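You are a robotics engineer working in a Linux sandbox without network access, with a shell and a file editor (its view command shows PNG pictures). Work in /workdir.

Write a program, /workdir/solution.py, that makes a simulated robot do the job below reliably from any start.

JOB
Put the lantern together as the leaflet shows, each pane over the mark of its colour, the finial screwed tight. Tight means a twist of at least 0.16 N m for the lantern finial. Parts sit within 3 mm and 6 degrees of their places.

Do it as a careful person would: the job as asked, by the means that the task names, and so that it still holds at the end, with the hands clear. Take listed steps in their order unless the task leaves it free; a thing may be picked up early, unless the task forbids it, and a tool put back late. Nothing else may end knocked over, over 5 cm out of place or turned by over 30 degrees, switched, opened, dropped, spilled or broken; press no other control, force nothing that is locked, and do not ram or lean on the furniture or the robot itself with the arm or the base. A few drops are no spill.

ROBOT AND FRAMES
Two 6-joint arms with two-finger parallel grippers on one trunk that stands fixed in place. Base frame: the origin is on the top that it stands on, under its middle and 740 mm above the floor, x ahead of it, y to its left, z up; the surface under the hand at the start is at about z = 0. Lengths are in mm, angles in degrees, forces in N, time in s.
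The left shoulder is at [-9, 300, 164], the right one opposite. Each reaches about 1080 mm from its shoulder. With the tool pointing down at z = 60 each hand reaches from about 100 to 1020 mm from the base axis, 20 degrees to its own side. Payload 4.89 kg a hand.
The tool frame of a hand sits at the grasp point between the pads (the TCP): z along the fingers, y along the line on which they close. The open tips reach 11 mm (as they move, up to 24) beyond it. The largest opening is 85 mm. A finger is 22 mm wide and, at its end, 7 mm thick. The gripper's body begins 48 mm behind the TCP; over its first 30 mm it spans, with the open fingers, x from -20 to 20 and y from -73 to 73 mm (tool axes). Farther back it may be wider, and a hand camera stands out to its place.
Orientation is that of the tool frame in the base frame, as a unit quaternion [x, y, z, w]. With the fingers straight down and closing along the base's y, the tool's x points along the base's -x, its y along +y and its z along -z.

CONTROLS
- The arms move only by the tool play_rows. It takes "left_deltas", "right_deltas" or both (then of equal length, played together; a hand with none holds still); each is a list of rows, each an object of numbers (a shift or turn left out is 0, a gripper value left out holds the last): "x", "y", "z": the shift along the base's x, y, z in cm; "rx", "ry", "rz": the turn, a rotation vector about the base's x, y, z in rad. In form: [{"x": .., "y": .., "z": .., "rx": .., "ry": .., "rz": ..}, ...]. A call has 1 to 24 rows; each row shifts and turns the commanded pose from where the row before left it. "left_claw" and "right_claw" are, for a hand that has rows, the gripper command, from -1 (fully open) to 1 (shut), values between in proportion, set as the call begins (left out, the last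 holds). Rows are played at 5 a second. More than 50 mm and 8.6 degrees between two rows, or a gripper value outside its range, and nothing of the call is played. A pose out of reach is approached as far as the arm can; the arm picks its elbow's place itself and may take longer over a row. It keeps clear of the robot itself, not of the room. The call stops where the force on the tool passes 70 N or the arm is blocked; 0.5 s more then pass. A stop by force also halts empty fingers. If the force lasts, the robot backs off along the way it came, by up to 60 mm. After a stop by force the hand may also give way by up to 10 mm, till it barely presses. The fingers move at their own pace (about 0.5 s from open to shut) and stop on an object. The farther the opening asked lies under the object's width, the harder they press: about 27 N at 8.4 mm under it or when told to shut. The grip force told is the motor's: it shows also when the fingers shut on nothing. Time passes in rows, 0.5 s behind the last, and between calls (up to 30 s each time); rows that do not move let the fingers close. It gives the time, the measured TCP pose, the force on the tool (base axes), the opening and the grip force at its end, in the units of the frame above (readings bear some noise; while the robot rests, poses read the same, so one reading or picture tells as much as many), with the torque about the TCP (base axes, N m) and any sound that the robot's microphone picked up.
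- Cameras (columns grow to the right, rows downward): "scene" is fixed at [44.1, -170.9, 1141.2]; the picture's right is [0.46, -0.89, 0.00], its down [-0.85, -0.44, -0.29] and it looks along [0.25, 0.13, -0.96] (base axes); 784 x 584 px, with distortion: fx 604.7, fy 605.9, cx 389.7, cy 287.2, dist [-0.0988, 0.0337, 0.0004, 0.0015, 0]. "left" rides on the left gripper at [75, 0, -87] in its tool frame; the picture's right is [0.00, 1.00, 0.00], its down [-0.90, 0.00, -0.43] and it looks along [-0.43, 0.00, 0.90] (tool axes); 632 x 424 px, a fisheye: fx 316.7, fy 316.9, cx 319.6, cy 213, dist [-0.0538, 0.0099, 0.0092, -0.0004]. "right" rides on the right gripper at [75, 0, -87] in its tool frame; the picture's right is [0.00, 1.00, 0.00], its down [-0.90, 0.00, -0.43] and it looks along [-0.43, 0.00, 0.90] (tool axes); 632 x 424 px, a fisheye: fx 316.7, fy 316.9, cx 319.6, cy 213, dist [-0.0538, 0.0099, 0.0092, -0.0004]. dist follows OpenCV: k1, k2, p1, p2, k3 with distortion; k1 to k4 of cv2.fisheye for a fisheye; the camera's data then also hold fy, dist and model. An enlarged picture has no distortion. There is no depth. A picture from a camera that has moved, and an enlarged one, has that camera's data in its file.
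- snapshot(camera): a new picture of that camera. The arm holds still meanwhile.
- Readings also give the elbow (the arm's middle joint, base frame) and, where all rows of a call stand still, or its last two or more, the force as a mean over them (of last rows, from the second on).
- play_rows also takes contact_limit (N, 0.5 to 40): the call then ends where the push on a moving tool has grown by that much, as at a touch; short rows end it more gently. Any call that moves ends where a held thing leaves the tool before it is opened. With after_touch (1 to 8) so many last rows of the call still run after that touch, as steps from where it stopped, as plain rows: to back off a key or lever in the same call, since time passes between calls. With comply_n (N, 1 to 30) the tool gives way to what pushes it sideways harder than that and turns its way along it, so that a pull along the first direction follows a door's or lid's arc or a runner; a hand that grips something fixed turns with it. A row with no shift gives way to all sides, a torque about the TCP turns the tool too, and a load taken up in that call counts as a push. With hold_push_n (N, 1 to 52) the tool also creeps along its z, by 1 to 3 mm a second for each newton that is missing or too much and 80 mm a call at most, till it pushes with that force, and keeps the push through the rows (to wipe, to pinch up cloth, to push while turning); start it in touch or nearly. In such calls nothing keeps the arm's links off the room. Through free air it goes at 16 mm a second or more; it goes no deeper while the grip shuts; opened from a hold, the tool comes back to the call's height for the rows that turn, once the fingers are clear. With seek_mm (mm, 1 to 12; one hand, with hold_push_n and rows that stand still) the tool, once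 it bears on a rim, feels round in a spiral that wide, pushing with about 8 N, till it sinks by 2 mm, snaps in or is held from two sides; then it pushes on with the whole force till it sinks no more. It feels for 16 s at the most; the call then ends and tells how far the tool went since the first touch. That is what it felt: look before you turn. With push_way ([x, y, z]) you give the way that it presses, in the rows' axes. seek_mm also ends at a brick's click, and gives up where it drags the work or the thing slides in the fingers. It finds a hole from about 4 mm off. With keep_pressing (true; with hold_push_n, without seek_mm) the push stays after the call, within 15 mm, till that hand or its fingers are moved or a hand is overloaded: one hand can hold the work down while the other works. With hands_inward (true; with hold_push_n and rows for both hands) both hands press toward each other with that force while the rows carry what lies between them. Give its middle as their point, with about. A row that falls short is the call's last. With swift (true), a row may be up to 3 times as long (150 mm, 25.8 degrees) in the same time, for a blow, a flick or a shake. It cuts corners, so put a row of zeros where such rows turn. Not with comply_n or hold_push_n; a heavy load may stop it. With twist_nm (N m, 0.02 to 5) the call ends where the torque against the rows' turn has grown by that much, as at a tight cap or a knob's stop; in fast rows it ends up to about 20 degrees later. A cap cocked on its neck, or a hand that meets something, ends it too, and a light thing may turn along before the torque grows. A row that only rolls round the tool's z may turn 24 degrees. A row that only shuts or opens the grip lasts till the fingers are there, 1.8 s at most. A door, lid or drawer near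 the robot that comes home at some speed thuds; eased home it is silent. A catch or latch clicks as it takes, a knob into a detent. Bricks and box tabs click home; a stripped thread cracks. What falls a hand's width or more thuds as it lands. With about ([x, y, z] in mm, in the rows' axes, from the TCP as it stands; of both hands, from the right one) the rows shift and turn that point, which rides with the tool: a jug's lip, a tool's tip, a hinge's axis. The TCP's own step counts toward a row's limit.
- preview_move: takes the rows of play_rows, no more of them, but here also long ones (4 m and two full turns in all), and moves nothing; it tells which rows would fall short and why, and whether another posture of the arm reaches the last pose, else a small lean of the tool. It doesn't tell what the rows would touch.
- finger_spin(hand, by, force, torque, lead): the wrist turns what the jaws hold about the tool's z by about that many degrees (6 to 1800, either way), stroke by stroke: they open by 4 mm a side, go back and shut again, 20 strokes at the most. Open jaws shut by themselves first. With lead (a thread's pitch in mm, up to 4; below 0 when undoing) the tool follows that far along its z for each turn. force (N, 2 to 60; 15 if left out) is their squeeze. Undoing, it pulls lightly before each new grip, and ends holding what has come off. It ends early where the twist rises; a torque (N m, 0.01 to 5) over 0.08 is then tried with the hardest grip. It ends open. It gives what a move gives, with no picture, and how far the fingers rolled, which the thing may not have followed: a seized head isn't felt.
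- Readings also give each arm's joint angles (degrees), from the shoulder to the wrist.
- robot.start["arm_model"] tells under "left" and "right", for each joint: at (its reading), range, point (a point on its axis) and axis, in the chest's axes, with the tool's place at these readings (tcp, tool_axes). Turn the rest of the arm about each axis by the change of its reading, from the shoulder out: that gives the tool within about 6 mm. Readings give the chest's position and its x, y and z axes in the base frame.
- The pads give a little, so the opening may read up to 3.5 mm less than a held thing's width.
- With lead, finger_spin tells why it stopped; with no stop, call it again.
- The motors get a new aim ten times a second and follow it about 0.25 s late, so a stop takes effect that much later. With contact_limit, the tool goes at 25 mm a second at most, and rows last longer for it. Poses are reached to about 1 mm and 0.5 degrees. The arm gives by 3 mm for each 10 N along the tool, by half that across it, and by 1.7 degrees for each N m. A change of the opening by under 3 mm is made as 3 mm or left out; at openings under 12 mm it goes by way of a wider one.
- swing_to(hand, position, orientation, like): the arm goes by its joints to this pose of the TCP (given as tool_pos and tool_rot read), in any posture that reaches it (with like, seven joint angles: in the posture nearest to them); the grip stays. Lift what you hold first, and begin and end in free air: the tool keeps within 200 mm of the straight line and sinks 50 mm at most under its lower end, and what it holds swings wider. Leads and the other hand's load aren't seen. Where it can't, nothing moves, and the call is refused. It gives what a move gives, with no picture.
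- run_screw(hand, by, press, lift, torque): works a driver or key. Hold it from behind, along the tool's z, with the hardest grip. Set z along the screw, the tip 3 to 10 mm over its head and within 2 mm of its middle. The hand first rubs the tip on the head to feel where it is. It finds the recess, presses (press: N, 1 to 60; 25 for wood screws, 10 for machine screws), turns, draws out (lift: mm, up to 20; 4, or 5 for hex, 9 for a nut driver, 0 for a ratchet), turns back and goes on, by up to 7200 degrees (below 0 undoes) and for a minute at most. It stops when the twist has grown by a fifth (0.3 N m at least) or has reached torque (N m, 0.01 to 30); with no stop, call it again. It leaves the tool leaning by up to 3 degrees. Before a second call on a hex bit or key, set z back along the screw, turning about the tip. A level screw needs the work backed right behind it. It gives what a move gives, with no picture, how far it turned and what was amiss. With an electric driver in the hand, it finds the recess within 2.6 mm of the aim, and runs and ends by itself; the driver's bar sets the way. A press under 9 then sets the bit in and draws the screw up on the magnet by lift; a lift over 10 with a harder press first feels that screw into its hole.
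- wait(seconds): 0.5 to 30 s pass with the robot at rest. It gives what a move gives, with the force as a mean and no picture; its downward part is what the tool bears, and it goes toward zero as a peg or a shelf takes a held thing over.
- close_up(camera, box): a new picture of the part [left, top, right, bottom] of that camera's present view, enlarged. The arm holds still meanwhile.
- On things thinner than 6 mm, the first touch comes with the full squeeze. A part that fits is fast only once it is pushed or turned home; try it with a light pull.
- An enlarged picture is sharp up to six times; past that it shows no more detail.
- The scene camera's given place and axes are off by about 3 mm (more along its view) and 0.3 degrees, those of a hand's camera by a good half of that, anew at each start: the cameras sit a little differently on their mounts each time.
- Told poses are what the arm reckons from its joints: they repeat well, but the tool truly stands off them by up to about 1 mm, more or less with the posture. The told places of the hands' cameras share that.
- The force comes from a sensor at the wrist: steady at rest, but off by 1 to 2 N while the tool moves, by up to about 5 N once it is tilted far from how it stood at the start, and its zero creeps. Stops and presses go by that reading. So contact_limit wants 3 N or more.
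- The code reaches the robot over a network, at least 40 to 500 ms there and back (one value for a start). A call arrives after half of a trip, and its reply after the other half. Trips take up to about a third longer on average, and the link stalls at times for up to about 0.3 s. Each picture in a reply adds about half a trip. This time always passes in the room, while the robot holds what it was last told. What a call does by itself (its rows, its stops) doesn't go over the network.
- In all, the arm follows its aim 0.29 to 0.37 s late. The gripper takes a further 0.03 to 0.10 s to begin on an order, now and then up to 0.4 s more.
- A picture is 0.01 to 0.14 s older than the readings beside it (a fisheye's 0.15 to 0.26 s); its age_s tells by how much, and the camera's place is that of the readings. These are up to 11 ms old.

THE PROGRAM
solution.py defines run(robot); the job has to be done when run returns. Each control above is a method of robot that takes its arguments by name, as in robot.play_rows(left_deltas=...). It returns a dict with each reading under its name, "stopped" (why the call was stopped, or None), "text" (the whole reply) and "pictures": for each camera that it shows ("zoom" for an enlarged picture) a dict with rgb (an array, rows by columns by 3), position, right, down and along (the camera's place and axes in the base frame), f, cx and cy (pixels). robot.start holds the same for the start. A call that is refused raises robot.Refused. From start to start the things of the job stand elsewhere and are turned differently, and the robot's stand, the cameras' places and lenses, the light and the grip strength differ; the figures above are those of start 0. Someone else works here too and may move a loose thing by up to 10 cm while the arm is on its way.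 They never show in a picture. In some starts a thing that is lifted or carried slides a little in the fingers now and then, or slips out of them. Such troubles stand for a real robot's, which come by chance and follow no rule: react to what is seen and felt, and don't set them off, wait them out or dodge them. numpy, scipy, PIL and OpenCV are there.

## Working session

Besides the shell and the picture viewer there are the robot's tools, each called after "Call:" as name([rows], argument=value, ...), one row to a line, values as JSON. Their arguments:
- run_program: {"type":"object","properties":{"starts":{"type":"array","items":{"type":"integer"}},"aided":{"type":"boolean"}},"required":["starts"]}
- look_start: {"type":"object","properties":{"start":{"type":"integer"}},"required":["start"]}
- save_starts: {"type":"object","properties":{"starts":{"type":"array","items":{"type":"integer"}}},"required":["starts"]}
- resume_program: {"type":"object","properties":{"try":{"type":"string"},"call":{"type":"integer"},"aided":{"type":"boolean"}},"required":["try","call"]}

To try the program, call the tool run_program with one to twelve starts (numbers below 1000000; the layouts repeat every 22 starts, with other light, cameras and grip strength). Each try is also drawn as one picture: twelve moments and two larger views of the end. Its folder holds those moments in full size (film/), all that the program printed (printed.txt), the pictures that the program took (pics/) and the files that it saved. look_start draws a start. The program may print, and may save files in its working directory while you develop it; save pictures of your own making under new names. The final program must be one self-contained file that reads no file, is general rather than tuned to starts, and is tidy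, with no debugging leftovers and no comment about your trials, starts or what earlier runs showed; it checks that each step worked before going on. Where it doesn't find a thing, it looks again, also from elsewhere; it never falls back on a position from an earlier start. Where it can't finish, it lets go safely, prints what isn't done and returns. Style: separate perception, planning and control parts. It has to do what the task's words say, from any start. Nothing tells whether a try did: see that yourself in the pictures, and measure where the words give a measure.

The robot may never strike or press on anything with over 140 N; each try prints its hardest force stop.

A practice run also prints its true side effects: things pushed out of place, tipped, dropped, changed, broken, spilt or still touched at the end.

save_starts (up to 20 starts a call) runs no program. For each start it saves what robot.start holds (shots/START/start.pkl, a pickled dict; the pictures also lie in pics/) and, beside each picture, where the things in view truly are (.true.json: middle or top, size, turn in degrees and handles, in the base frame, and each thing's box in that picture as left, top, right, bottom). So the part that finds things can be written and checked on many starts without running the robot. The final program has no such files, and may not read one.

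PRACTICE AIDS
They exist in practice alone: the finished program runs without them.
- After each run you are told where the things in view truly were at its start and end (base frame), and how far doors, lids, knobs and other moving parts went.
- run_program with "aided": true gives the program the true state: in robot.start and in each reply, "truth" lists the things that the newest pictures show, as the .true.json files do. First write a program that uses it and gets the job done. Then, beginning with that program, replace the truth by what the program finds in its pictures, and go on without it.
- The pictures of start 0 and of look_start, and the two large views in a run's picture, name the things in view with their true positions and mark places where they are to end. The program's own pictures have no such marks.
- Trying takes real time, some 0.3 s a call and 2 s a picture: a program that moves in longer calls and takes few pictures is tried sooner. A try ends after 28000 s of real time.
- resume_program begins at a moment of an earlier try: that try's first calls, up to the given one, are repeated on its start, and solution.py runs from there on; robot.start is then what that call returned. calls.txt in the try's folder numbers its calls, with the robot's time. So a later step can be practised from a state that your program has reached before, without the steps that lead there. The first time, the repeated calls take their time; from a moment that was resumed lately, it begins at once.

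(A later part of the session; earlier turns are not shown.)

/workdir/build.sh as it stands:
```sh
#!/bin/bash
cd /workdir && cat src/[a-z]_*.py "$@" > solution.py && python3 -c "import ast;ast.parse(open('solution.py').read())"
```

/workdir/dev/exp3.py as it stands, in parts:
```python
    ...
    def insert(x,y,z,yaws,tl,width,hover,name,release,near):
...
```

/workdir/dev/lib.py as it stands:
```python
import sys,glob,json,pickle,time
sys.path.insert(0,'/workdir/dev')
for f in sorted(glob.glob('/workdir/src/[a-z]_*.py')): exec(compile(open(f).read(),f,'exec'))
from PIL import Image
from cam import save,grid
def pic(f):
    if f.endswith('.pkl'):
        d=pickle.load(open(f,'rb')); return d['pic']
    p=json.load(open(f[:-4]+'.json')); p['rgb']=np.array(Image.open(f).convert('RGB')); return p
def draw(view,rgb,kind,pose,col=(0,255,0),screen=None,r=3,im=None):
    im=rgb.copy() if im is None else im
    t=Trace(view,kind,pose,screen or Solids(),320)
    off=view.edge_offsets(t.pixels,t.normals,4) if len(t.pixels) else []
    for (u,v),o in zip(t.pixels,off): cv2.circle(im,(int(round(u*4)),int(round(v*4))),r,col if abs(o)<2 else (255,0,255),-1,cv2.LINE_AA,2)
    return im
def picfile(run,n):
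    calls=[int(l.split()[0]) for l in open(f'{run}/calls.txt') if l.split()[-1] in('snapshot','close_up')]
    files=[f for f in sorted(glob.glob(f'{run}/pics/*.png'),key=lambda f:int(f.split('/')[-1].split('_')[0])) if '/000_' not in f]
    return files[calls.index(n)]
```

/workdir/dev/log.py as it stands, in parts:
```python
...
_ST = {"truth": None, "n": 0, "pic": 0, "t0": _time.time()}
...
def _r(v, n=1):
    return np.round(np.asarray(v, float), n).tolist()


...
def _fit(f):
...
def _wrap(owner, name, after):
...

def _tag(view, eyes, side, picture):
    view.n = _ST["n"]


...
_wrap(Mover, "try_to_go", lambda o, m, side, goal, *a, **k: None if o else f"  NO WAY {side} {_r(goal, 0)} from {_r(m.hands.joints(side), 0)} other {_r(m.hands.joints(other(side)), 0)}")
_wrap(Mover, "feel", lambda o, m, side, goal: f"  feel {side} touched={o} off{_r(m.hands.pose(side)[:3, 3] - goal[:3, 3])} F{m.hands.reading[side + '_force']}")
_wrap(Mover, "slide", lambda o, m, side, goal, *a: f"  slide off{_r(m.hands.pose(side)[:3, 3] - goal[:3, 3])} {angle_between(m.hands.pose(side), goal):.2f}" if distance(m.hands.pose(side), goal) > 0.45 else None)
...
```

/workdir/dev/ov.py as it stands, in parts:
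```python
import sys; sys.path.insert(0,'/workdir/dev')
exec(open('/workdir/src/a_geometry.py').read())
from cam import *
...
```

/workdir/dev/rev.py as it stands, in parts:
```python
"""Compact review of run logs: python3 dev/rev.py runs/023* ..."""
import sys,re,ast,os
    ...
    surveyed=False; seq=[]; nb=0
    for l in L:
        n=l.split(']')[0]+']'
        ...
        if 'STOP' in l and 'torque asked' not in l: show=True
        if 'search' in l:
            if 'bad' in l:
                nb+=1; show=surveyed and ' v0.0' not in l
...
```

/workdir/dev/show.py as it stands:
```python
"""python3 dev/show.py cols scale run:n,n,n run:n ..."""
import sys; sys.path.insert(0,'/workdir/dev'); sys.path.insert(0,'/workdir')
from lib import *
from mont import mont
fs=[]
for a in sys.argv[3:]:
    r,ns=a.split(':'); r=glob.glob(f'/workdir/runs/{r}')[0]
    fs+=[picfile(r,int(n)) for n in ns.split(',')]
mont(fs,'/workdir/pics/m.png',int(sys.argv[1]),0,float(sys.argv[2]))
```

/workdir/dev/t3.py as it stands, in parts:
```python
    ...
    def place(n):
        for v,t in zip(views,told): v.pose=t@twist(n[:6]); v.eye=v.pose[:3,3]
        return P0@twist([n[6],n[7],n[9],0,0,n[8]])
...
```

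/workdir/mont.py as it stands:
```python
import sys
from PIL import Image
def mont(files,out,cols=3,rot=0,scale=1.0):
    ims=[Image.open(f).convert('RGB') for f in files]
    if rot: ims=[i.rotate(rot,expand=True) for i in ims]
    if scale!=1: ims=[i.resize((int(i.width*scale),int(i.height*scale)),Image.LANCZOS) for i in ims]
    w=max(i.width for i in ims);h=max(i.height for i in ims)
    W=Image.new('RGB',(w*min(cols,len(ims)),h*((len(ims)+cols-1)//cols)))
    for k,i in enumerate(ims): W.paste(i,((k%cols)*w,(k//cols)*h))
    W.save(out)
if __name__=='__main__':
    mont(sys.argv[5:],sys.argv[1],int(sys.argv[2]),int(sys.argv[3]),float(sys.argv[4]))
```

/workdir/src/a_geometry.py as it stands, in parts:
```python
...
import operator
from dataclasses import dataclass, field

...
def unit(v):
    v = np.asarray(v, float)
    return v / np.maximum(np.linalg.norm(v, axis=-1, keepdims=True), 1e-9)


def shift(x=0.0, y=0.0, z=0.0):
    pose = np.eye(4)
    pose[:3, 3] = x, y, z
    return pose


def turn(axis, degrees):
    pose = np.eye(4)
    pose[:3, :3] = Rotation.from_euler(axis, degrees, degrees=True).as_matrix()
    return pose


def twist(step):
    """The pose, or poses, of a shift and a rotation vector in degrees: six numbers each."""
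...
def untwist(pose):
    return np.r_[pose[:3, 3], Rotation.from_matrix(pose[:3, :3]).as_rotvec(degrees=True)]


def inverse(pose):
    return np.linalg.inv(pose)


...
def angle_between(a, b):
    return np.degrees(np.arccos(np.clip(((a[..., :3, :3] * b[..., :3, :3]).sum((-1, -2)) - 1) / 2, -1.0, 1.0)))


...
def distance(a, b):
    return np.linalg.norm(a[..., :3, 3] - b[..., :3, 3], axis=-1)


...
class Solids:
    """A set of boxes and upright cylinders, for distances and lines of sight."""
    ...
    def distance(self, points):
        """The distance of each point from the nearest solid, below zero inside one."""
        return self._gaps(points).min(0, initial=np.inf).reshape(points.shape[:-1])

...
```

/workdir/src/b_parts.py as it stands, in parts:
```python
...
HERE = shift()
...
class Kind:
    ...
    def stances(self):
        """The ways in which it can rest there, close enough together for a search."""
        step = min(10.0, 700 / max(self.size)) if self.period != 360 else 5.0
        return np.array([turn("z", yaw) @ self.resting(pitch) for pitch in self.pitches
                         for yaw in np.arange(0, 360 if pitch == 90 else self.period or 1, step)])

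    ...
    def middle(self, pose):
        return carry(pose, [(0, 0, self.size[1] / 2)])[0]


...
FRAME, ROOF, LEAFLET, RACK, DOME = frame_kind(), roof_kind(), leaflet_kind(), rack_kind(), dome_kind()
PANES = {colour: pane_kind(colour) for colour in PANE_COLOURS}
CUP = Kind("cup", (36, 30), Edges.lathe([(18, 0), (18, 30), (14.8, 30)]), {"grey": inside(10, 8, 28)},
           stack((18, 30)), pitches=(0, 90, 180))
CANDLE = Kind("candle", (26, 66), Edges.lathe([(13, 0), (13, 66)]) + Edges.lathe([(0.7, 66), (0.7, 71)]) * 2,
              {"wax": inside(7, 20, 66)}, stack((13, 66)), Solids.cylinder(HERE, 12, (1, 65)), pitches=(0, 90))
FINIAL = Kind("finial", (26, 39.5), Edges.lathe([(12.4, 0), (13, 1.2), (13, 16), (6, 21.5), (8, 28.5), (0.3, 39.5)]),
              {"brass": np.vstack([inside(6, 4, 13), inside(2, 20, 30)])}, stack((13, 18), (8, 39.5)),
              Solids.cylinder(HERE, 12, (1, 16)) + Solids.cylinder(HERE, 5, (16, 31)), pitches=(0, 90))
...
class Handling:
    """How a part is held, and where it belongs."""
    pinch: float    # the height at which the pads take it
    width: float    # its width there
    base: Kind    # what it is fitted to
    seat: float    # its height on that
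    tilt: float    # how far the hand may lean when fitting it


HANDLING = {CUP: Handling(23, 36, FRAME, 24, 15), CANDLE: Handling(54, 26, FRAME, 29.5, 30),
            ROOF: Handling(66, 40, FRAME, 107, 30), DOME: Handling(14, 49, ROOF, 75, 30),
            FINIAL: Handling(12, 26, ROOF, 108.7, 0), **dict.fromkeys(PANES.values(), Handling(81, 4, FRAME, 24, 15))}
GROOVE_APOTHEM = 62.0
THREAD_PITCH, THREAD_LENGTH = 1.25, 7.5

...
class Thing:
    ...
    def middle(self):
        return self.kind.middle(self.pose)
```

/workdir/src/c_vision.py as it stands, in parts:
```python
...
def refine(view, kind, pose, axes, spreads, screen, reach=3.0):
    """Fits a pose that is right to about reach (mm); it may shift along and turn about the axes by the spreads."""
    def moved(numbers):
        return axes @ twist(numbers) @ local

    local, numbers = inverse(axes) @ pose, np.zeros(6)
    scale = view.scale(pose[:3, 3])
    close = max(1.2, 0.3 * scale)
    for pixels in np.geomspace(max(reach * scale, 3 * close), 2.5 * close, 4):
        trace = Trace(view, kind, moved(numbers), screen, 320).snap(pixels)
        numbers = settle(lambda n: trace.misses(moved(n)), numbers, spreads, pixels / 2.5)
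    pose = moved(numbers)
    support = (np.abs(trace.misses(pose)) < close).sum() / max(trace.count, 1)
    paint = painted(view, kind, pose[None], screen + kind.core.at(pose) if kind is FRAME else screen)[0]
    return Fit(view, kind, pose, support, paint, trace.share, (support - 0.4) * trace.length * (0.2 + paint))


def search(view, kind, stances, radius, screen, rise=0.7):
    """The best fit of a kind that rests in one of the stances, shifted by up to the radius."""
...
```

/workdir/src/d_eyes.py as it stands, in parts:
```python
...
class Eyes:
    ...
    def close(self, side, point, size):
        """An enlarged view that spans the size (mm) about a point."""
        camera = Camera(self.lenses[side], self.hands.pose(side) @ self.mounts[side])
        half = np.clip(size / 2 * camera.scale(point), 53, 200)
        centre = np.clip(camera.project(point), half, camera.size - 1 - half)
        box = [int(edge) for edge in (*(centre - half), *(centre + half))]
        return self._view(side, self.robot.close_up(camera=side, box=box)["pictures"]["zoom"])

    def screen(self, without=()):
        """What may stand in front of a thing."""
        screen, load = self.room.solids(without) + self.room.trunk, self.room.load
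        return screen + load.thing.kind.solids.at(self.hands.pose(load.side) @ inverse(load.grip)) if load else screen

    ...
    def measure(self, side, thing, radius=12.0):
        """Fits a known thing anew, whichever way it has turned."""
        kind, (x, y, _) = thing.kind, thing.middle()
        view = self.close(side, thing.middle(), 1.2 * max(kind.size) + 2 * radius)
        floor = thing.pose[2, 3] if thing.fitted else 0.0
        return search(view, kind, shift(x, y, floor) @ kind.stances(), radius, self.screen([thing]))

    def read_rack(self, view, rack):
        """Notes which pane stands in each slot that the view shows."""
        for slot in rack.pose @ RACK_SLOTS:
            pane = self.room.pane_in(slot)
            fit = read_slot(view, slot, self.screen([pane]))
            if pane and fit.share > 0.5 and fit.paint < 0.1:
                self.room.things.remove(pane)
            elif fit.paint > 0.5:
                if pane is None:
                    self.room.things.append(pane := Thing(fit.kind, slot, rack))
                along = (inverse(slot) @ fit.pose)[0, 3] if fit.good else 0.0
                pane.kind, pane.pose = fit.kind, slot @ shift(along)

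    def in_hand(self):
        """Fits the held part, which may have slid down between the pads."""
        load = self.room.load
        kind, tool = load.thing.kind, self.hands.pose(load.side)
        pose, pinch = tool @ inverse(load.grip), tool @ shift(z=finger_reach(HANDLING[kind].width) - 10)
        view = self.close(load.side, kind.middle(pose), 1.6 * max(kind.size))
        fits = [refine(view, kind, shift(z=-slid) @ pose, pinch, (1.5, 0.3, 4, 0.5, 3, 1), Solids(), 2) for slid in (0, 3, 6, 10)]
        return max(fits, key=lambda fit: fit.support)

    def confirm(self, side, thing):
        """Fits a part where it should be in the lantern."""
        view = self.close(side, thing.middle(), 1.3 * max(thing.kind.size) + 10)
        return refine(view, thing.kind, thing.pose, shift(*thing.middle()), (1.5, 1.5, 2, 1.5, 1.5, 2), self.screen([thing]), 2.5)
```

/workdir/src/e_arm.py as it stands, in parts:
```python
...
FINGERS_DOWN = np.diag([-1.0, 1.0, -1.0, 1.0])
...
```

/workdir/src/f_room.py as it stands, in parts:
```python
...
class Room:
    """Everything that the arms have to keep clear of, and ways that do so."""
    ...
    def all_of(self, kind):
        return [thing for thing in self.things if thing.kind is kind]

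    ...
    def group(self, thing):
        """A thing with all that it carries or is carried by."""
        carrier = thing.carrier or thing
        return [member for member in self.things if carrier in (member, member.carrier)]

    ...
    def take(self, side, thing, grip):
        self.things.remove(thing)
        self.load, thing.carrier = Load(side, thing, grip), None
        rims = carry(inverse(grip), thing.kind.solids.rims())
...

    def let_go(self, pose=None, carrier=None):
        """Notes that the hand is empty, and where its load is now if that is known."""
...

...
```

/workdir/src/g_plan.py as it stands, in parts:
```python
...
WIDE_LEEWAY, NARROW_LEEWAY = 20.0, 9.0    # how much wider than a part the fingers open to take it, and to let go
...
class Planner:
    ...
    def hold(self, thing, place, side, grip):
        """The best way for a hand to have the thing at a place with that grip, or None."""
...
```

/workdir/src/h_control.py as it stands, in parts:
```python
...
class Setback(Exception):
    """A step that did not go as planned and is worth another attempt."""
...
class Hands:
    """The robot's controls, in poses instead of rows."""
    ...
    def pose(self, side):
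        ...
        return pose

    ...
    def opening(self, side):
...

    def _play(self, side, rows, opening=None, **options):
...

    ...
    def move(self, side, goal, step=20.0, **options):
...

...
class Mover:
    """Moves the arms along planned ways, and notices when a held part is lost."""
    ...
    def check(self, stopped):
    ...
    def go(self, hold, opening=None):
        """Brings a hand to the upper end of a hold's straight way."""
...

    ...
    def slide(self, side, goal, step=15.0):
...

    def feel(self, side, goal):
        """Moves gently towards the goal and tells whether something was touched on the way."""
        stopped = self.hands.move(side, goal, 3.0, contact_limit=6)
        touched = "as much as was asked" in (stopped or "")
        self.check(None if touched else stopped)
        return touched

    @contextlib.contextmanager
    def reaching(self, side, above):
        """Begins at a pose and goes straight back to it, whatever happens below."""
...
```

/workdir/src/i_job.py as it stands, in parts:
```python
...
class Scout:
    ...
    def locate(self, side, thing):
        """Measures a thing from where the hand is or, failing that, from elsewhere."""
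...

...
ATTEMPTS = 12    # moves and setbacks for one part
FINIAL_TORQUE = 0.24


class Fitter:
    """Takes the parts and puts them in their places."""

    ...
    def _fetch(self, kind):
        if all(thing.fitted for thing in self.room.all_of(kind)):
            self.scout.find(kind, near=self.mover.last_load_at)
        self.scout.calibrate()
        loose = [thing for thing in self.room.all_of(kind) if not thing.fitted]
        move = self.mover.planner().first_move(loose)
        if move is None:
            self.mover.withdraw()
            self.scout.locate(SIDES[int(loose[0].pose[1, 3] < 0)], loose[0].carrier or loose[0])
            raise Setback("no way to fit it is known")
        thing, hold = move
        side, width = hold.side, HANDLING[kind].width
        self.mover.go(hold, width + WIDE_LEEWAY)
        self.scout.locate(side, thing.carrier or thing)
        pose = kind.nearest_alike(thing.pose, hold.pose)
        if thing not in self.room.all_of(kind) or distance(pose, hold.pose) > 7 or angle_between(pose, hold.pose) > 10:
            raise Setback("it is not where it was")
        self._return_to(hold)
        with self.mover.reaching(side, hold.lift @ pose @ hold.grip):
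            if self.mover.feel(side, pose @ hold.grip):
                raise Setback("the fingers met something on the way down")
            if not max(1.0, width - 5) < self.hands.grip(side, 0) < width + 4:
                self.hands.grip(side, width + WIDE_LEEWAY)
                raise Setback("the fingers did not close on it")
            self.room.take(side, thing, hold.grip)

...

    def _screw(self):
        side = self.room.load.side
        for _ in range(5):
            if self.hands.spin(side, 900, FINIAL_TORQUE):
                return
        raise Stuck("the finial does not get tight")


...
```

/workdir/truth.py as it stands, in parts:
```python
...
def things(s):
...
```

View /workdir/pics/m.png

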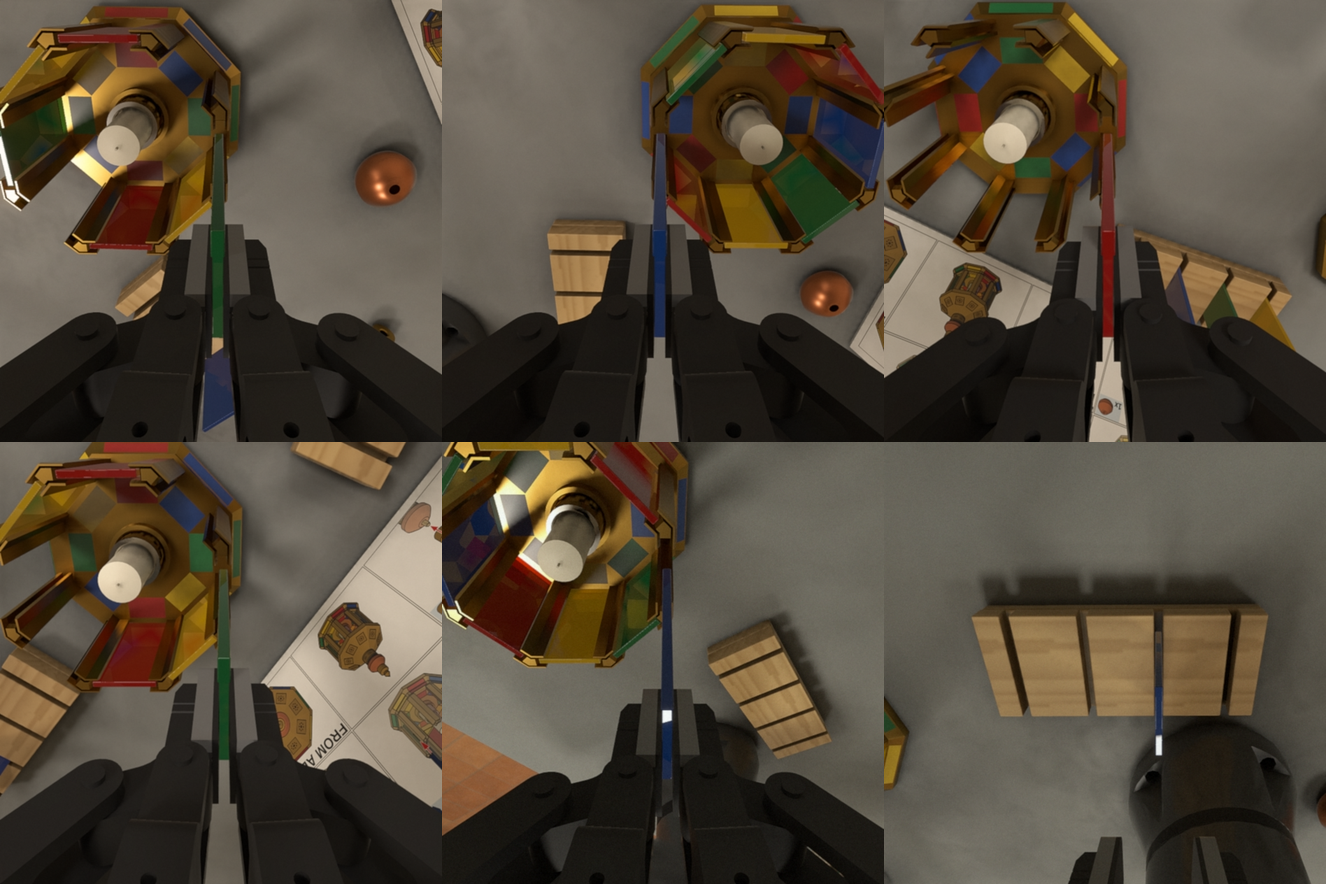

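```bash
cd /workdir; cat truth.py; cat > dev/exp7.py <<'E'


def run(robot):
    hands, room = Hands(robot), Room(robot.start)
    mover = Mover(hands, room)
    side = "right"
    def err(goal, tag):
        now = hands.pose(side)
        tip = (now @ shift(z=95))[:3, 3] - (goal @ shift(z=95))[:3, 3]
        rv = Rotation.from_matrix(now[:3, :3] @ goal[:3, :3].T).as_rotvec(degrees=True)
        print(tag, np.round(now[:3, 3] - goal[:3, 3], 1), np.round(rv, 2), 'tip', np.round(tip, 1))
    for x, y, yaw in ((330, -300, 20), (250, -150, -60), (400, -380, 100)):
        goal = shift(x, y, 400) @ turn("z", yaw) @ FINGERS_DOWN
        hands.move(side, goal); err(goal, 'arrive')
        for k in range(4):
            hands.move(side, goal); err(goal, '  again')
        for k in range(6):
            goal = shift(z=-12) @ goal
            hands.move(side, goal, 1.5, contact_limit=6); err(goal, '  down ')
        for k in range(3):
            goal = shift(z=-12) @ goal
            hands._play(side, [{"z": -0.15}] * 8 + [{}, {}]); err(goal, '  blind')
E
./build.sh dev/exp7.py
cat > /tmp/t.py <<'E'
import sys; sys.path.insert(0,'/workdir'); 
import numpy as np
from truth import things
out=[]
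for s in range(22):
    T=things(s); T=T if isinstance(T,list) else list(T.values())
    R=[t for t in T if t['name']=='pane holder']
    for r in R:
        a=np.radians(r['yaw']); u=np.array([-np.sin(a),np.cos(a)])
        for p in T:
            if p['name']=='lantern pane':
                d=np.array(p['centre'][:2])-r['centre'][:2]
                if abs(d@u)<20 and np.linalg.norm(d)<85: out.append(round(float(d@u),1))
print(out)
E
python3 /tmp/t.py
```

```text
import json,glob,pickle
def things(s):
    out=[]
    for c in ('scene','left','right'):
        for t in json.load(open(f'shots/{s}/pics/000_{c}.true.json'))['things']:
            if not any(o['name']==t['name'] and o['centre']==t['centre'] for o in out): out.append(t)
    return out
if __name__=='__main__':
    for s in range(24):
        d=pickle.load(open(f'shots/{s}/start.pkl','rb'))
        print('==',s,d['left_tool_pos'],d['right_tool_pos'],d['chest position'], d['arm_model']['left']['point'][0],d['arm_model']['right']['point'][0])
        print('  ','; '.join(f"{t['name'].replace('lantern ','')} {[int(v) for v in t['centre']]} y{int(t['yaw'])}"+(f" t{t['tilt']}" if t['tilt'] else '') for t in sorted(things(s),key=lambda t:t['name']) if t['name']!='lantern pane'))
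[-0.1, -0.1, -0.1, -0.1, 0.3, 0.5, -0.3, -0.5, -0.4, 0.0, 0.4, -0.0, -0.7, -0.4, -0.1, -0.9, -0.5, -0.8, -0.3, 0.8, -0.8, -0.2, -0.2, 0.2, -0.4, 0.1, -0.6, -0.8, 0.2, -0.5, -0.4, -0.7, 0.1, 0.1, 0.1, 0.1, -0.0, -0.0, 0.0, 0.0, 0.1, -0.9, 0.1, 0.1, 0.3, -0.0, -0.1, 0.2, 0.0, 1.0, -0.0, -0.0, 0.1, 0.6, -0.4, -0.6, -0.4, -0.3, -0.6, -0.7, -0.1, -0.3, 0.1, 0.3, -0.3, -0.1, -0.6, 0.1, -0.3, -0.6, 0.3, -0.0, 0.3, -0.4, 1.0, 0.4, -0.3, 0.2, -0.7, -0.2]
```

Call:
run_program(starts=[2,3], aided=true)

```text
start 2: the program ran to its end; ended at 112 s after 43 calls; force stops 0; side effects: none; picture: runs/025_start2/film.png
truly, at the start (base frame, mm): lantern frame middle [286.0, -203.0, 58.0], turned -144.0 degrees; lantern pane middle [270.0, -415.0, 58.0], turned -2.0 degrees; lantern pane middle [351.0, -3.0, 58.0], turned 14.0 degrees; lantern roof middle [186.0, 151.0, 61.0], turned 0.0 degrees; lantern pane middle [363.0, -50.0, 58.0], turned 14.0 degrees; lantern pane middle [272.0, -367.0, 58.0], turned -2.0 degrees; lantern candle middle [196.0, -604.0, 36.0], turned 70.0 degrees; lantern pane middle [339.0, 43.0, 58.0], turned 14.0 degrees; lantern pane middle [268.0, -463.0, 58.0], turned -2.0 degrees; lantern pane middle [327.0, 90.0, 58.0], turned 14.0 degrees; candle cup middle [364.0, -516.0, 15.0], turned 56.0 degrees; lantern dome middle [387.0, -745.0, 17.0], turned -25.0 degrees; lantern pane middle [266.0, -511.0, 58.0], turned -2.0 degrees; lantern finial middle [371.0, -599.0, 13.0], turned -151.0 degrees; leaflet middle [531.0, -102.0, 133.0], turned -86.0 degrees; pane holder middle [345.0, 20.0, 14.0], turned -76.0 degrees
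truly, at the end (base frame, mm): lantern frame middle [286.0, -203.0, 58.0], turned -144.0 degrees; lantern pane middle [270.0, -415.0, 58.0], turned -2.0 degrees; lantern pane middle [351.0, -3.0, 58.0], turned 14.0 degrees; lantern roof middle [186.0, 151.0, 61.0], turned 0.0 degrees; lantern pane middle [363.0, -50.0, 58.0], turned 14.0 degrees; lantern pane middle [272.0, -367.0, 58.0], turned -2.0 degrees; lantern candle middle [196.0, -604.0, 36.0], turned 70.0 degrees; lantern pane middle [339.0, 43.0, 58.0], turned 14.0 degrees; lantern pane middle [268.0, -463.0, 58.0], turned -2.0 degrees; lantern pane middle [327.0, 90.0, 58.0], turned 14.0 degrees; candle cup middle [364.0, -516.0, 15.0], turned 56.0 degrees; lantern dome middle [387.0, -745.0, 17.0], turned -25.0 degrees; lantern pane middle [266.0, -511.0, 58.0], turned -2.0 degrees; lantern finial middle [371.0, -599.0, 13.0], turned -151.0 degrees; leaflet middle [531.0, -102.0, 133.0], turned -86.0 degrees; pane holder middle [269.0, -439.0, 14.0], turned -92.0 degrees
n [-0.8  0.   0.1] [ 0.13 -0.09  0.39] tip [-0.6  0.2  0.1]
  again [0.7 0.7 0. ] [-0.21  0.54 -0.08] tip [-0.2  0.3  0. ]
  down  [0.  0.1 0.5] [ 0.13 -0.09 -0.08] tip [0.2 0.3 0.5]
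  down  [-0.7 -0.5 -0.4] [ 0.13 -0.09 -0.08] tip [-0.5 -0.3 -0.4]
  down  [0.2 0.1 0.2] [ 0.13 -0.09 -0.08] tip [0.4 0.3 0.2]
  down  [ 0.2 -0.2 -0.1] [-0.25  0.07  0.15] tip [ 0.1 -0.6 -0.1]
  down  [ 0.4  0.5 -0.6] [ 0.13 -0.09 -0.08] tip [ 0.6  0.7 -0.6]
  down  [-0.5 -0.9  0.6] [ 0.13 -0.09 -0.08] tip [-0.3 -0.7  0.6]
  blind [-0.4 -1.   0.4] [ 0.13 -0.09 -0.08] tip [-0.2 -0.8  0.4]
  blind [-0.4 -0.8  0.2] [ 0.13 -0.09 -0.08] tip [-0.2 -0.6  0.2]
  blind [-0.3 -0.9  0.5] [ 0.13 -0.09 -0.08] tip [-0.1 -0.7  0.5]
arrive [0.1 0.7 0.2] [0.13 0.45 0.16] tip [-0.7  0.9  0.2]
  again [ 0.4 -0.7  0.2] [-0.06 -0.1  -0.16] tip [ 0.6 -0.8  0.2]
  again [-0.1  0.6  0.1] [-0.06 -0.1   0.25] tip [0.1 0.5 0.1]
  again [-0.4 -0.5  0. ] [-0.06 -0.1  -0.26] tip [-0.2 -0.6  0. ]
  again [1.1 0.2 0. ] [0.17 0.3  0.25] tip [0.6 0.5 0. ]
  down  [-0.1  0.5  0.3] [-0.06 -0.1  -0.26] tip [0.1 0.4 0.3]
  down  [-0.3 -0.1 -0.7] [-0.06 -0.1  -0.26] tip [-0.1 -0.2 -0.7]
  down  [-0.6 -0.8  0. ] [-0.06 -0.1   0.25] tip [-0.4 -0.9  0. ]
  down  [-0.1  0.1  0. ] [0.02 0.26 0.25] tip [-0.5  0.1  0. ]
  down  [ 0.3 -0.2  0.9] [ 0.3  -0.17 -0.1 ] tip [0.6 0.3 0.9]
  down  [ 0.6  0.1 -0.3] [-0.1   0.06 -0.1 ] tip [ 0.5 -0.1 -0.3]
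  blind [0.7 0.4 0.3] [-0.1   0.06 -0.1 ] tip [0.6 0.2 0.3]
  blind [0.8 0.4 0.5] [-0.1   0.06 -0.1 ] tip [0.7 0.2 0.5]
  blind [1.4 0.4 0.1] [-0.1   0.06 -0.1 ] tip [1.3 0.2 0.1]
arrive [ 0.5 -0.7 -0.4] [ 0.25 -0.06  0.23] tip [ 0.6 -0.3 -0.4]
  again [-0.4 -0.4 -0.4] [-0.09  0.07 -0.18] tip [-0.5 -0.5 -0.4]
  again [0.  0.6 0.6] [-0.09  0.07 -0.18] tip [-0.1  0.5  0.6]
  again [ 0.4 -0.3 -0.4] [ 0.12 -0.4   0.23] tip [ 1.1 -0.1 -0.4]
  again [-0.5  0.1  0.5] [-0.19  0.31  0.23] tip [-1.  -0.2  0.5]
  down  [ 0.6  0.4 -0.5] [ 0.32  0.03 -0.34] tip [ 0.6  0.9 -0.5]
  down  [0.4 0.  0.9] [-0.31 -0.19  0.14] tip [ 0.7 -0.5  0.9]
  down  [ 0.4 -0.3  0.3] [-0.31 -0.19  0.14] tip [ 0.7 -0.8  0.3]
  down  [ 0.3 -0.4 -0.5] [ 0.47  0.2  -0.34] tip [-0.   0.4 -0.5]
  down  [ 0.1 -0.3  0. ] [-0.07 -0.09 -0.02] tip [ 0.2 -0.4  0. ]
  down  [ 0.3 -0.2  0.4] [-0.07 -0.09 -0.02] tip [ 0.4 -0.3  0.4]
  blind [-0.1  0.   0.3] [-0.07 -0.09 -0.02] tip [ 0.  -0.1  0.3]
  blind [-0.2 -0.2  0.6] [-0.07 -0.09 -0.02] tip [-0.1 -0.3  0.6]
  blind [-0.4  0.   0.5] [-0.07 -0.09 -0.02] tip [-0.3 -0.1  0.5]

start 3: the program ran to its end; ended at 106 s after 43 calls; force stops 0; side effects: none; picture: runs/025_start3/film.png
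truly, at the start (base frame, mm): lantern frame middle [404.0, 7.0, 58.0], turned 4.0 degrees; lantern pane middle [138.0, -178.0, 58.0], turned 23.0 degrees; lantern pane middle [246.0, 109.0, 58.0], turned 8.0 degrees; lantern roof middle [359.0, 456.0, 61.0], turned -108.0 degrees; lantern pane middle [253.0, 62.0, 58.0], turned 8.0 degrees; lantern pane middle [120.0, -133.0, 58.0], turned 23.0 degrees; lantern candle middle [369.0, -303.0, 36.0], turned 153.0 degrees; lantern pane middle [240.0, 157.0, 58.0], turned 8.0 degrees; lantern pane middle [157.0, -222.0, 58.0], turned 23.0 degrees; lantern pane middle [233.0, 204.0, 58.0], turned 8.0 degrees; candle cup middle [362.0, -426.0, 15.0], turned -70.0 degrees; lantern dome middle [323.0, -125.0, 17.0], turned -3.0 degrees; lantern pane middle [175.0, -266.0, 58.0], turned 23.0 degrees; lantern finial middle [497.0, -372.0, 13.0], turned -56.0 degrees; leaflet middle [648.0, -33.0, 133.0], turned -91.0 degrees; pane holder middle [243.0, 133.0, 14.0], turned -82.0 degrees
truly, at the end (base frame, mm): lantern frame middle [404.0, 7.0, 58.0], turned 4.0 degrees; lantern pane middle [246.0, 109.0, 58.0], turned 8.0 degrees; lantern roof middle [359.0, 456.0, 61.0], turned -108.0 degrees; lantern pane middle [253.0, 62.0, 58.0], turned 8.0 degrees; lantern candle middle [369.0, -303.0, 36.0], turned 153.0 degrees; lantern pane middle [240.0, 157.0, 58.0], turned 8.0 degrees; lantern pane middle [158.0, -222.0, 58.0], turned 23.0 degrees; lantern pane middle [233.0, 204.0, 58.0], turned 8.0 degrees; candle cup middle [362.0, -426.0, 15.0], turned -70.0 degrees; lantern dome middle [323.0, -125.0, 17.0], turned -3.0 degrees; lantern pane middle [177.0, -269.0, 58.0], turned 23.0 degrees; lantern finial middle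 [497.0, -372.0, 13.0], turned -56.0 degrees; leaflet middle [648.0, -33.0, 133.0], turned -91.0 degrees; pane holder middle [243.0, 133.0, 14.0], turned -82.0 degrees; pane holder middle [148.0, -200.0, 14.0], turned -67.0 degrees
.09 0.13 0.04] tip [-0.2 -0.  -0.5]
  again [ 0.2 -0.1  0.4] [0.09 0.13 0.04] tip [-0.   0.1  0.4]
  again [ 0.2 -0.1  0.4] [0.09 0.13 0.04] tip [-0.   0.1  0.4]
  down  [-0.8  0.2 -0.3] [-0.05 -0.36  0.04] tip [-0.2  0.1 -0.3]
  down  [ 0.3  0.  -1. ] [-0.4   0.28  0.04] tip [-0.2 -0.7 -1. ]
  down  [0.3 0.3 0.1] [0.09 0.13 0.04] tip [0.1 0.5 0.1]
  down  [0.3 0.1 0.9] [0.09 0.13 0.04] tip [0.1 0.3 0.9]
  down  [ 0.3  0.3 -0.2] [-0.05 -0.36  0.04] tip [ 0.9  0.2 -0.2]
  down  [0.2 0.1 0.5] [0.07 0.25 0.04] tip [-0.2  0.2  0.5]
  blind [ 0.1  0.3 -0.1] [0.07 0.25 0.04] tip [-0.3  0.4 -0.1]
  blind [ 0.3  0.4 -0.6] [0.07 0.25 0.04] tip [-0.1  0.5 -0.6]
  blind [0.3 0.3 0.2] [0.07 0.25 0.04] tip [-0.1  0.4  0.2]
arrive [-0.2  0.  -0.4] [ 0.    0.   -0.26] tip [-0.2  0.  -0.4]
  again [-0.1 -0.1 -0.5] [ 0.    0.   -0.26] tip [-0.1 -0.1 -0.5]
  again [ 0.1 -0.2  0.4] [0.   0.   0.25] tip [ 0.1 -0.2  0.4]
  again [ 0.1 -0.2  0.4] [0.   0.   0.25] tip [ 0.1 -0.2  0.4]
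  again [ 0.  -0.1 -0.6] [ 0.    0.   -0.16] tip [ 0.  -0.1 -0.6]
  down  [-0.2  0.   0.8] [ 0.    0.   -0.16] tip [-0.2  0.   0.8]
  down  [-0.3  0.   0.3] [ 0.    0.   -0.16] tip [-0.3  0.   0.3]
  down  [-0.1  0.  -0.4] [0.   0.   0.25] tip [-0.1  0.  -0.4]
  down  [-0.1  0.1  0.4] [0.   0.   0.25] tip [-0.1  0.1  0.4]
  down  [ 0.   0.3 -0.8] [ 0.    0.   -0.26] tip [ 0.   0.3 -0.8]
  down  [0.2 0.4 0.3] [ 0.    0.   -0.26] tip [0.2 0.4 0.3]
  blind [ 0.2 -0.1  0.4] [ 0.    0.   -0.26] tip [ 0.2 -0.1  0.4]
  blind [0.4 0.  0. ] [ 0.    0.   -0.26] tip [0.4 0.  0. ]
  blind [0.5 0.1 0. ] [ 0.    0.   -0.26] tip [0.5 0.1 0. ]
arrive [-0.2  0.5 -0.7] [ 0.13  0.34 -0.1 ] tip [-0.8  0.7 -0.7]
  again [-0.1  0.  -0.2] [ 0.01 -0.16 -0.18] tip [ 0.2  0.  -0.2]
  again [-0.2  0.2 -0.3] [ 0.01 -0.16  0.3 ] tip [ 0.1  0.2 -0.3]
  again [ 0.6 -0.3  0.5] [ 0.01 -0.16 -0.18] tip [ 0.9 -0.3  0.5]
  again [-0.6 -0.6 -0.5] [0.22 0.26 0.23] tip [-1.  -0.2 -0.5]
  down  [0.6 0.2 0.8] [ 0.01 -0.16 -0.34] tip [0.9 0.2 0.8]
  down  [-0.4  0.3  0.2] [ 0.01 -0.16  0.14] tip [-0.1  0.3  0.2]
  down  [0.1 0.4 0.2] [-0.26  0.22  0.23] tip [-0.3 -0.   0.2]
  down  [ 0.1  0.5 -0.8] [ 0.15  0.18 -0.18] tip [-0.2  0.7 -0.8]
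  down  [-0.7 -0.4 -0.3] [ 0.15  0.18 -0.18] tip [-1.  -0.2 -0.3]
  down  [0.7 0.  0.1] [ 0.01 -0.16 -0.18] tip [1.  0.  0.1]
  blind [0.6 0.2 0. ] [ 0.01 -0.16 -0.18] tip [0.9 0.2 0. ]
  blind [0.5 0.3 0. ] [ 0.01 -0.16 -0.18] tip [0.8 0.3 0. ]
  blind [0.1 0.1 0.1] [ 0.01 -0.16 -0.18] tip [0.4 0.1 0.1]
```

```bash
cd /workdir; python3 dev/show.py 3 0.7 024_start3:281,64,306 024_start2:319 024_start0:323 024_start1:337
```

```text
(no output)
```

View /workdir/pics/m.png

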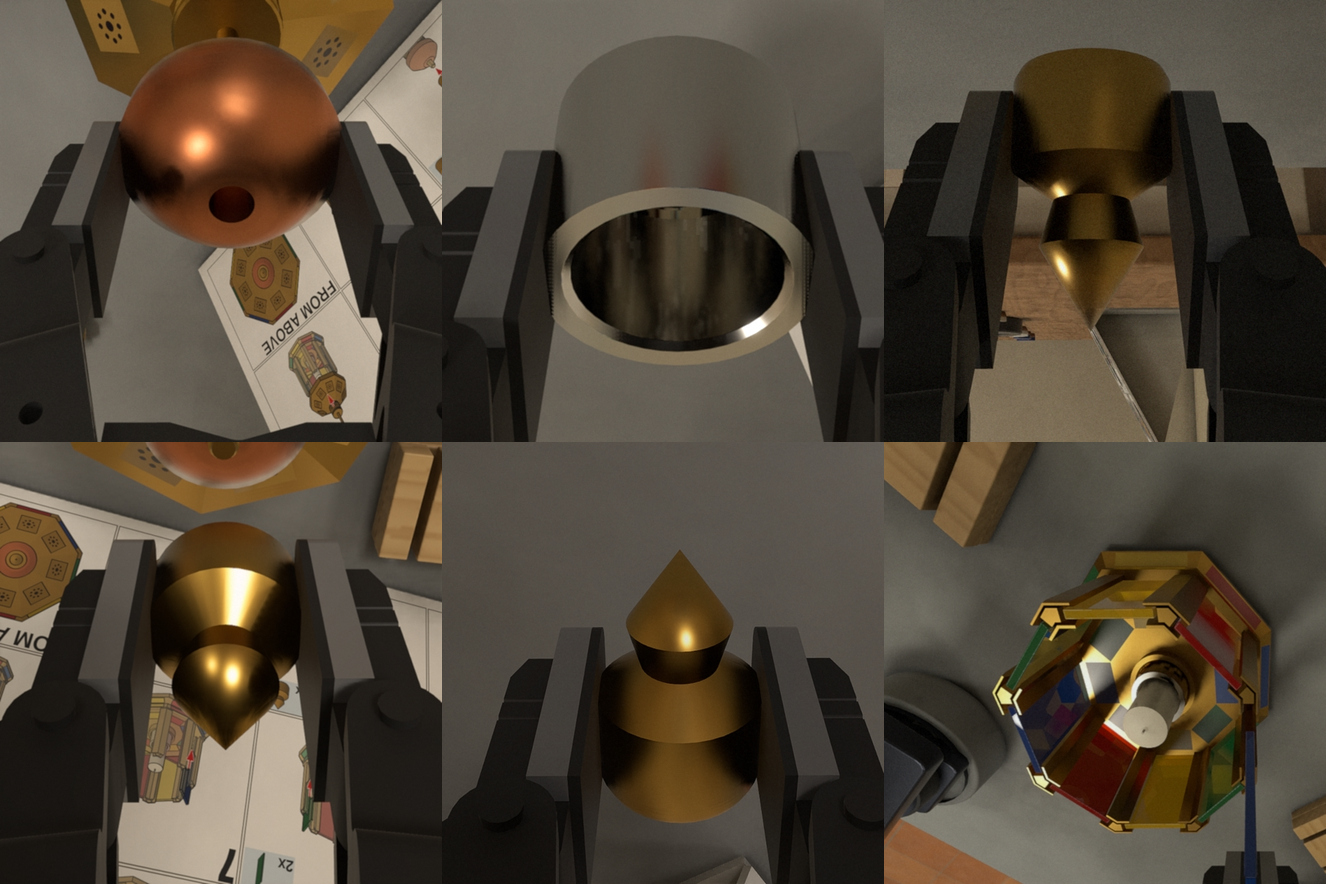

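```bash
cd /workdir; python3 - <<'E'
def sub(p,a,b):
    s=open(p).read(); assert s.count(a)==1,(p,a,s.count(a)); open(p,'w').write(s.replace(a,b))
sub('src/b_parts.py','''    seat: float    # its height on that
''','''    seat: float    # its height on that
    guide: float    # how far above that it enters its guide
''')
sub('src/b_parts.py','''HANDLING = {CUP: Handling(23, 36, FRAME, 24, 15), CANDLE: Handling(54, 26, FRAME, 29.5, 30),
            ROOF: Handling(66, 40, FRAME, 107, 30), DOME: Handling(14, 49, ROOF, 75, 30),
            FINIAL: Handling(12, 26, ROOF, 108.7, 0), **dict.fromkeys(PANES.values(), Handling(81, 4, FRAME, 24, 15))}
''','''HANDLING = {CUP: Handling(23, 36, FRAME, 24, 10, 15), CANDLE: Handling(54, 26, FRAME, 29.5, 24.5, 30),
            ROOF: Handling(66, 40, FRAME, 107, 9, 30), DOME: Handling(14, 49, ROOF, 75, 46, 30),
            FINIAL: Handling(12, 26, ROOF, 108.7, 4.8, 0),
            **dict.fromkeys(PANES.values(), Handling(81, 4, FRAME, 24, 92, 15))}
''')
sub('src/c_vision.py','''    close = max(1.2, 0.3 * scale)
''','''    close = max(1.2, 0.35 * scale)
''')
sub('src/d_eyes.py','''        """Fits a known thing anew, whichever way it has turned."""
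        kind, (x, y, _) = thing.kind, thing.middle()
        view = self.close(side, thing.middle(), 1.2 * max(kind.size) + 2 * radius)
        floor = thing.pose[2, 3] if thing.fitted else 0.0
        return search(view, kind, shift(x, y, floor) @ kind.stances(), radius, self.screen([thing]))
''','''        """Fits a known thing anew, whichever way it has turned."""
        kind, (x, y, _), screen = thing.kind, thing.middle(), self.screen([thing])
        view = self.close(side, thing.middle(), 1.2 * max(kind.size) + 2 * radius)
        fit = refine(view, kind, thing.pose, shift(*thing.middle()), (3, 3, 0.3, 0, 0, 3), screen)
        if fit.support > 0.85:
            return replace(fit, paint=1.0)    # the edges alone tell that it has stayed, whatever glare hides its colours
        floor = thing.pose[2, 3] if thing.fitted else 0.0
        return search(view, kind, shift(x, y, floor) @ kind.stances(), radius, screen)
''')
sub('src/a_geometry.py','import dataclass, field','import dataclass, field, replace')
sub('src/d_eyes.py','''                along = (inverse(slot) @ fit.pose)[0, 3] if fit.good else 0.0
                pane.kind, pane.pose = fit.kind, slot @ shift(along)
''','''                pane.kind, along = fit.kind, (inverse(slot) @ fit.pose)[0, 3]
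                edge_on = abs(unit(view.eye - pane.middle()) @ slot[:3, 1]) < 0.12
                if fit.sure and not edge_on and distance(slot @ shift(along), pane.pose) > 1.5:
                    pane.pose = slot @ shift(along)
''')
sub('src/d_eyes.py','''(1.5, 0.3, 4, 0.5, 3, 1), Solids(), 2) for slid in (0, 3, 6, 10)]''','''(1.5, 0.7, 4, 0.7, 3, 1), Solids(), 2) for slid in (0, 3, 6, 9, 12)]''')
sub('src/h_control.py','''    def feel(self, side, goal):
        """Moves gently towards the goal and tells whether something was touched on the way."""
        stopped = self.hands.move(side, goal, 3.0, contact_limit=6)
        touched = "as much as was asked" in (stopped or "")
        self.check(None if touched else stopped)
        return touched
''','''    def feel(self, side, goal, step=3.0):
        """Moves gently towards the goal and tells whether something was touched on the way."""
        stopped = self.hands.move(side, goal, step, contact_limit=5)
        touched = "as much as was asked" in (stopped or "")
        self.check(None if touched else stopped)
        return touched

    def sink(self, side, goal):
        """Lowers a held part until it rests, giving way where it rubs; tells how far above the goal the tool is."""
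        aim, height = shift(z=-3) @ goal, np.inf
        while True:
            touched, before = self.feel(side, aim, 1.1), height
            now = self.hands.pose(side)
            height = now[2, 3] - goal[2, 3]
            if not touched or height < 1.5 or height > before - 1.5:
                return height
            aim = shift(z=-3 - height) @ now

    def hop(self, side, goal):
        """Lifts a part off a rim and brings it over the goal, just as high."""
        raised = shift(z=3) @ self.hands.pose(side)
        self.slide(side, raised)
        self.feel(side, shift(z=raised[2, 3] - goal[2, 3]) @ goal, 1.0)
''')
s=open('src/i_job.py').read()
a=s.index('            self.room.take(side, thing, hold.grip)'); b=s.index('    def _screw(self):')
s=s[:a]+'''            error = untwist(inverse(pose @ hold.grip) @ self.hands.pose(side))
            self.room.take(side, thing, hold.grip @ twist(error * (1, 0, 1, 0, 1, 0)))

    def _return_to(self, hold):
        now, above = self.hands.pose(hold.side), hold.lift @ hold.pose @ hold.grip
        if distance(now, above) > 5 or angle_between(now, above) > 5:
            self.mover.go(hold)

    def _grip_as_seen(self):
        """The grip on the held part; a pane is seen edge-on there, which tells too little."""
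        load = self.room.load
        fit = load.thing.kind not in PANES.values() and self.eyes.in_hand()
        return inverse(fit.pose) @ self.hands.pose(load.side) if fit and fit.good else load.grip

    def _place(self, hold):
        side, thing, pose = hold.side, self.room.load.thing, hold.pose
        handling = HANDLING[thing.kind]
        self.mover.go(hold)
        if base := self.room.all_of(handling.base)[0] if hold.place.final else hold.place.carrier:
            on_base = inverse(base.pose) @ pose
            self.scout.locate(side, base)
            pose = base.pose @ on_base
            if distance(pose, hold.pose) > 5 or angle_between(pose, hold.pose) > 5:
                raise Setback(f"the {base.kind.name} is not where it was")
            self._return_to(hold)
        screwed = hold.place.final and thing.kind is FINIAL
        rest, grip = shift(z=THREAD_LENGTH * screwed) @ pose, self._grip_as_seen()
        guide = handling.guide if hold.place.final else SLOT_DEPTH if base else 0.0
        with self.mover.reaching(side, hold.lift @ pose @ grip):
            self.mover.feel(side, shift(z=guide + MOST_SLIDE) @ rest @ grip)
            self._seat(side, rest, grip, guide)
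            if screwed:
                self._screw()
            self.hands.grip(side, handling.width + NARROW_LEEWAY)
            self.room.let_go(pose, hold.place.carrier)
        if hold.place.final and not self.scout.confirm(side, thing):
            self.room.things.remove(thing)
            raise Setback("it is not seen in its place")

    def _seat(self, side, rest, grip, guide):
        """Lowers the held part into its guide, feeling about for it where the part lands on the rim."""
        inside_guide = min(guide - 2.2, MOST_SLIDE) if guide else MOST_SLIDE
        for count, offset in enumerate(FEELING_PATTERN):
            if count:
                self.mover.hop(side, offset @ rest @ grip)
            if self.mover.sink(side, offset @ rest @ grip) < inside_guide:
                return
            if count % 6 == 0:
                grip = self._grip_as_seen()
                if (self.hands.pose(side) @ inverse(grip))[2, 3] - rest[2, 3] < inside_guide:
                    return
        raise Setback("it does not go home")

'''+s[b:]
s=s.replace('''FINIAL_TORQUE = 0.24
''','''FINIAL_TORQUE = 0.24
MOST_SLIDE = 18.0    # of a part between the pads
FEELING_PATTERN = [HERE] + [turn("z", bearing) @ shift(out) @ turn("z", -bearing)
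                            for out, first in ((1.8, 0), (3.1, 30)) for bearing in first + np.array([0, 180, 120, 300, 240, 60])]
''')
open('src/i_job.py','w').write(s)
sub('src/b_parts.py','''GROOVE_APOTHEM = 62.0
''','''GROOVE_APOTHEM, SLOT_DEPTH = 62.0, 16.0
''')
# logging
sub('dev/log.py','''_wrap(Mover, "feel", lambda o, m, side, goal: f"  feel {side} touched={o} off{_r(m.hands.pose(side)[:3, 3] - goal[:3, 3])} F{m.hands.reading[side + '_force']}")''',
'''_wrap(Mover, "feel", lambda o, m, side, goal, *a: f"    feel {side} touched={o} off{_r(m.hands.pose(side)[:3, 3] - goal[:3, 3])} F{m.hands.reading[side + '_force']}")
_wrap(Mover, "sink", lambda o, m, side, goal: f"  sink h{o:.1f} {m.room.load.thing.kind.name}")
_wrap(Eyes, "measure", lambda f, *a, **k: "  measure " + _fit(f))''')
sub('dev/log.py','''def _tag(view, eyes, side, picture):
    view.n = _ST["n"]
''','''import pickle as _pickle
_DUMP = open("dump.pkl", "wb")


def _dump(**k):
    _pickle.dump(dict(n=_ST["n"], truth=_ST["truth"], **k), _DUMP)
    _DUMP.flush()


def _tag(view, eyes, side, picture):
    view.n = _ST["n"]
    load = eyes.room.load
    _dump(side=side, pose=view.pose.copy(), grey=eyes.greys[side], balls=view.balls, tool=eyes.hands.pose(side),
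          things=[(t.kind.name, t.pose.copy(), t.fitted) for t in eyes.room.things], opening=eyes.hands.opening(side),
          load=load and (load.side, load.thing.kind.name, load.grip, eyes.hands.pose(load.side)))
''')
sub('dev/rev.py','''        if 'search' in l:
''','''        if ' sink h' in l and float(re.search(r'h(-?[\\d.]+)',l.split('sink')[1]).group(1))>2: show=True
        if 'search' in l and not surveyed or 'measure' in l or 'search' in l and 'GOOD' in l and 'measure' not in L[min(k+1,len(L)-1)]:
''')
sub('dev/rev.py','for l in L:','for k,l in enumerate(L):')
E
./build.sh dev/log.py
```

```text
(no output)
```

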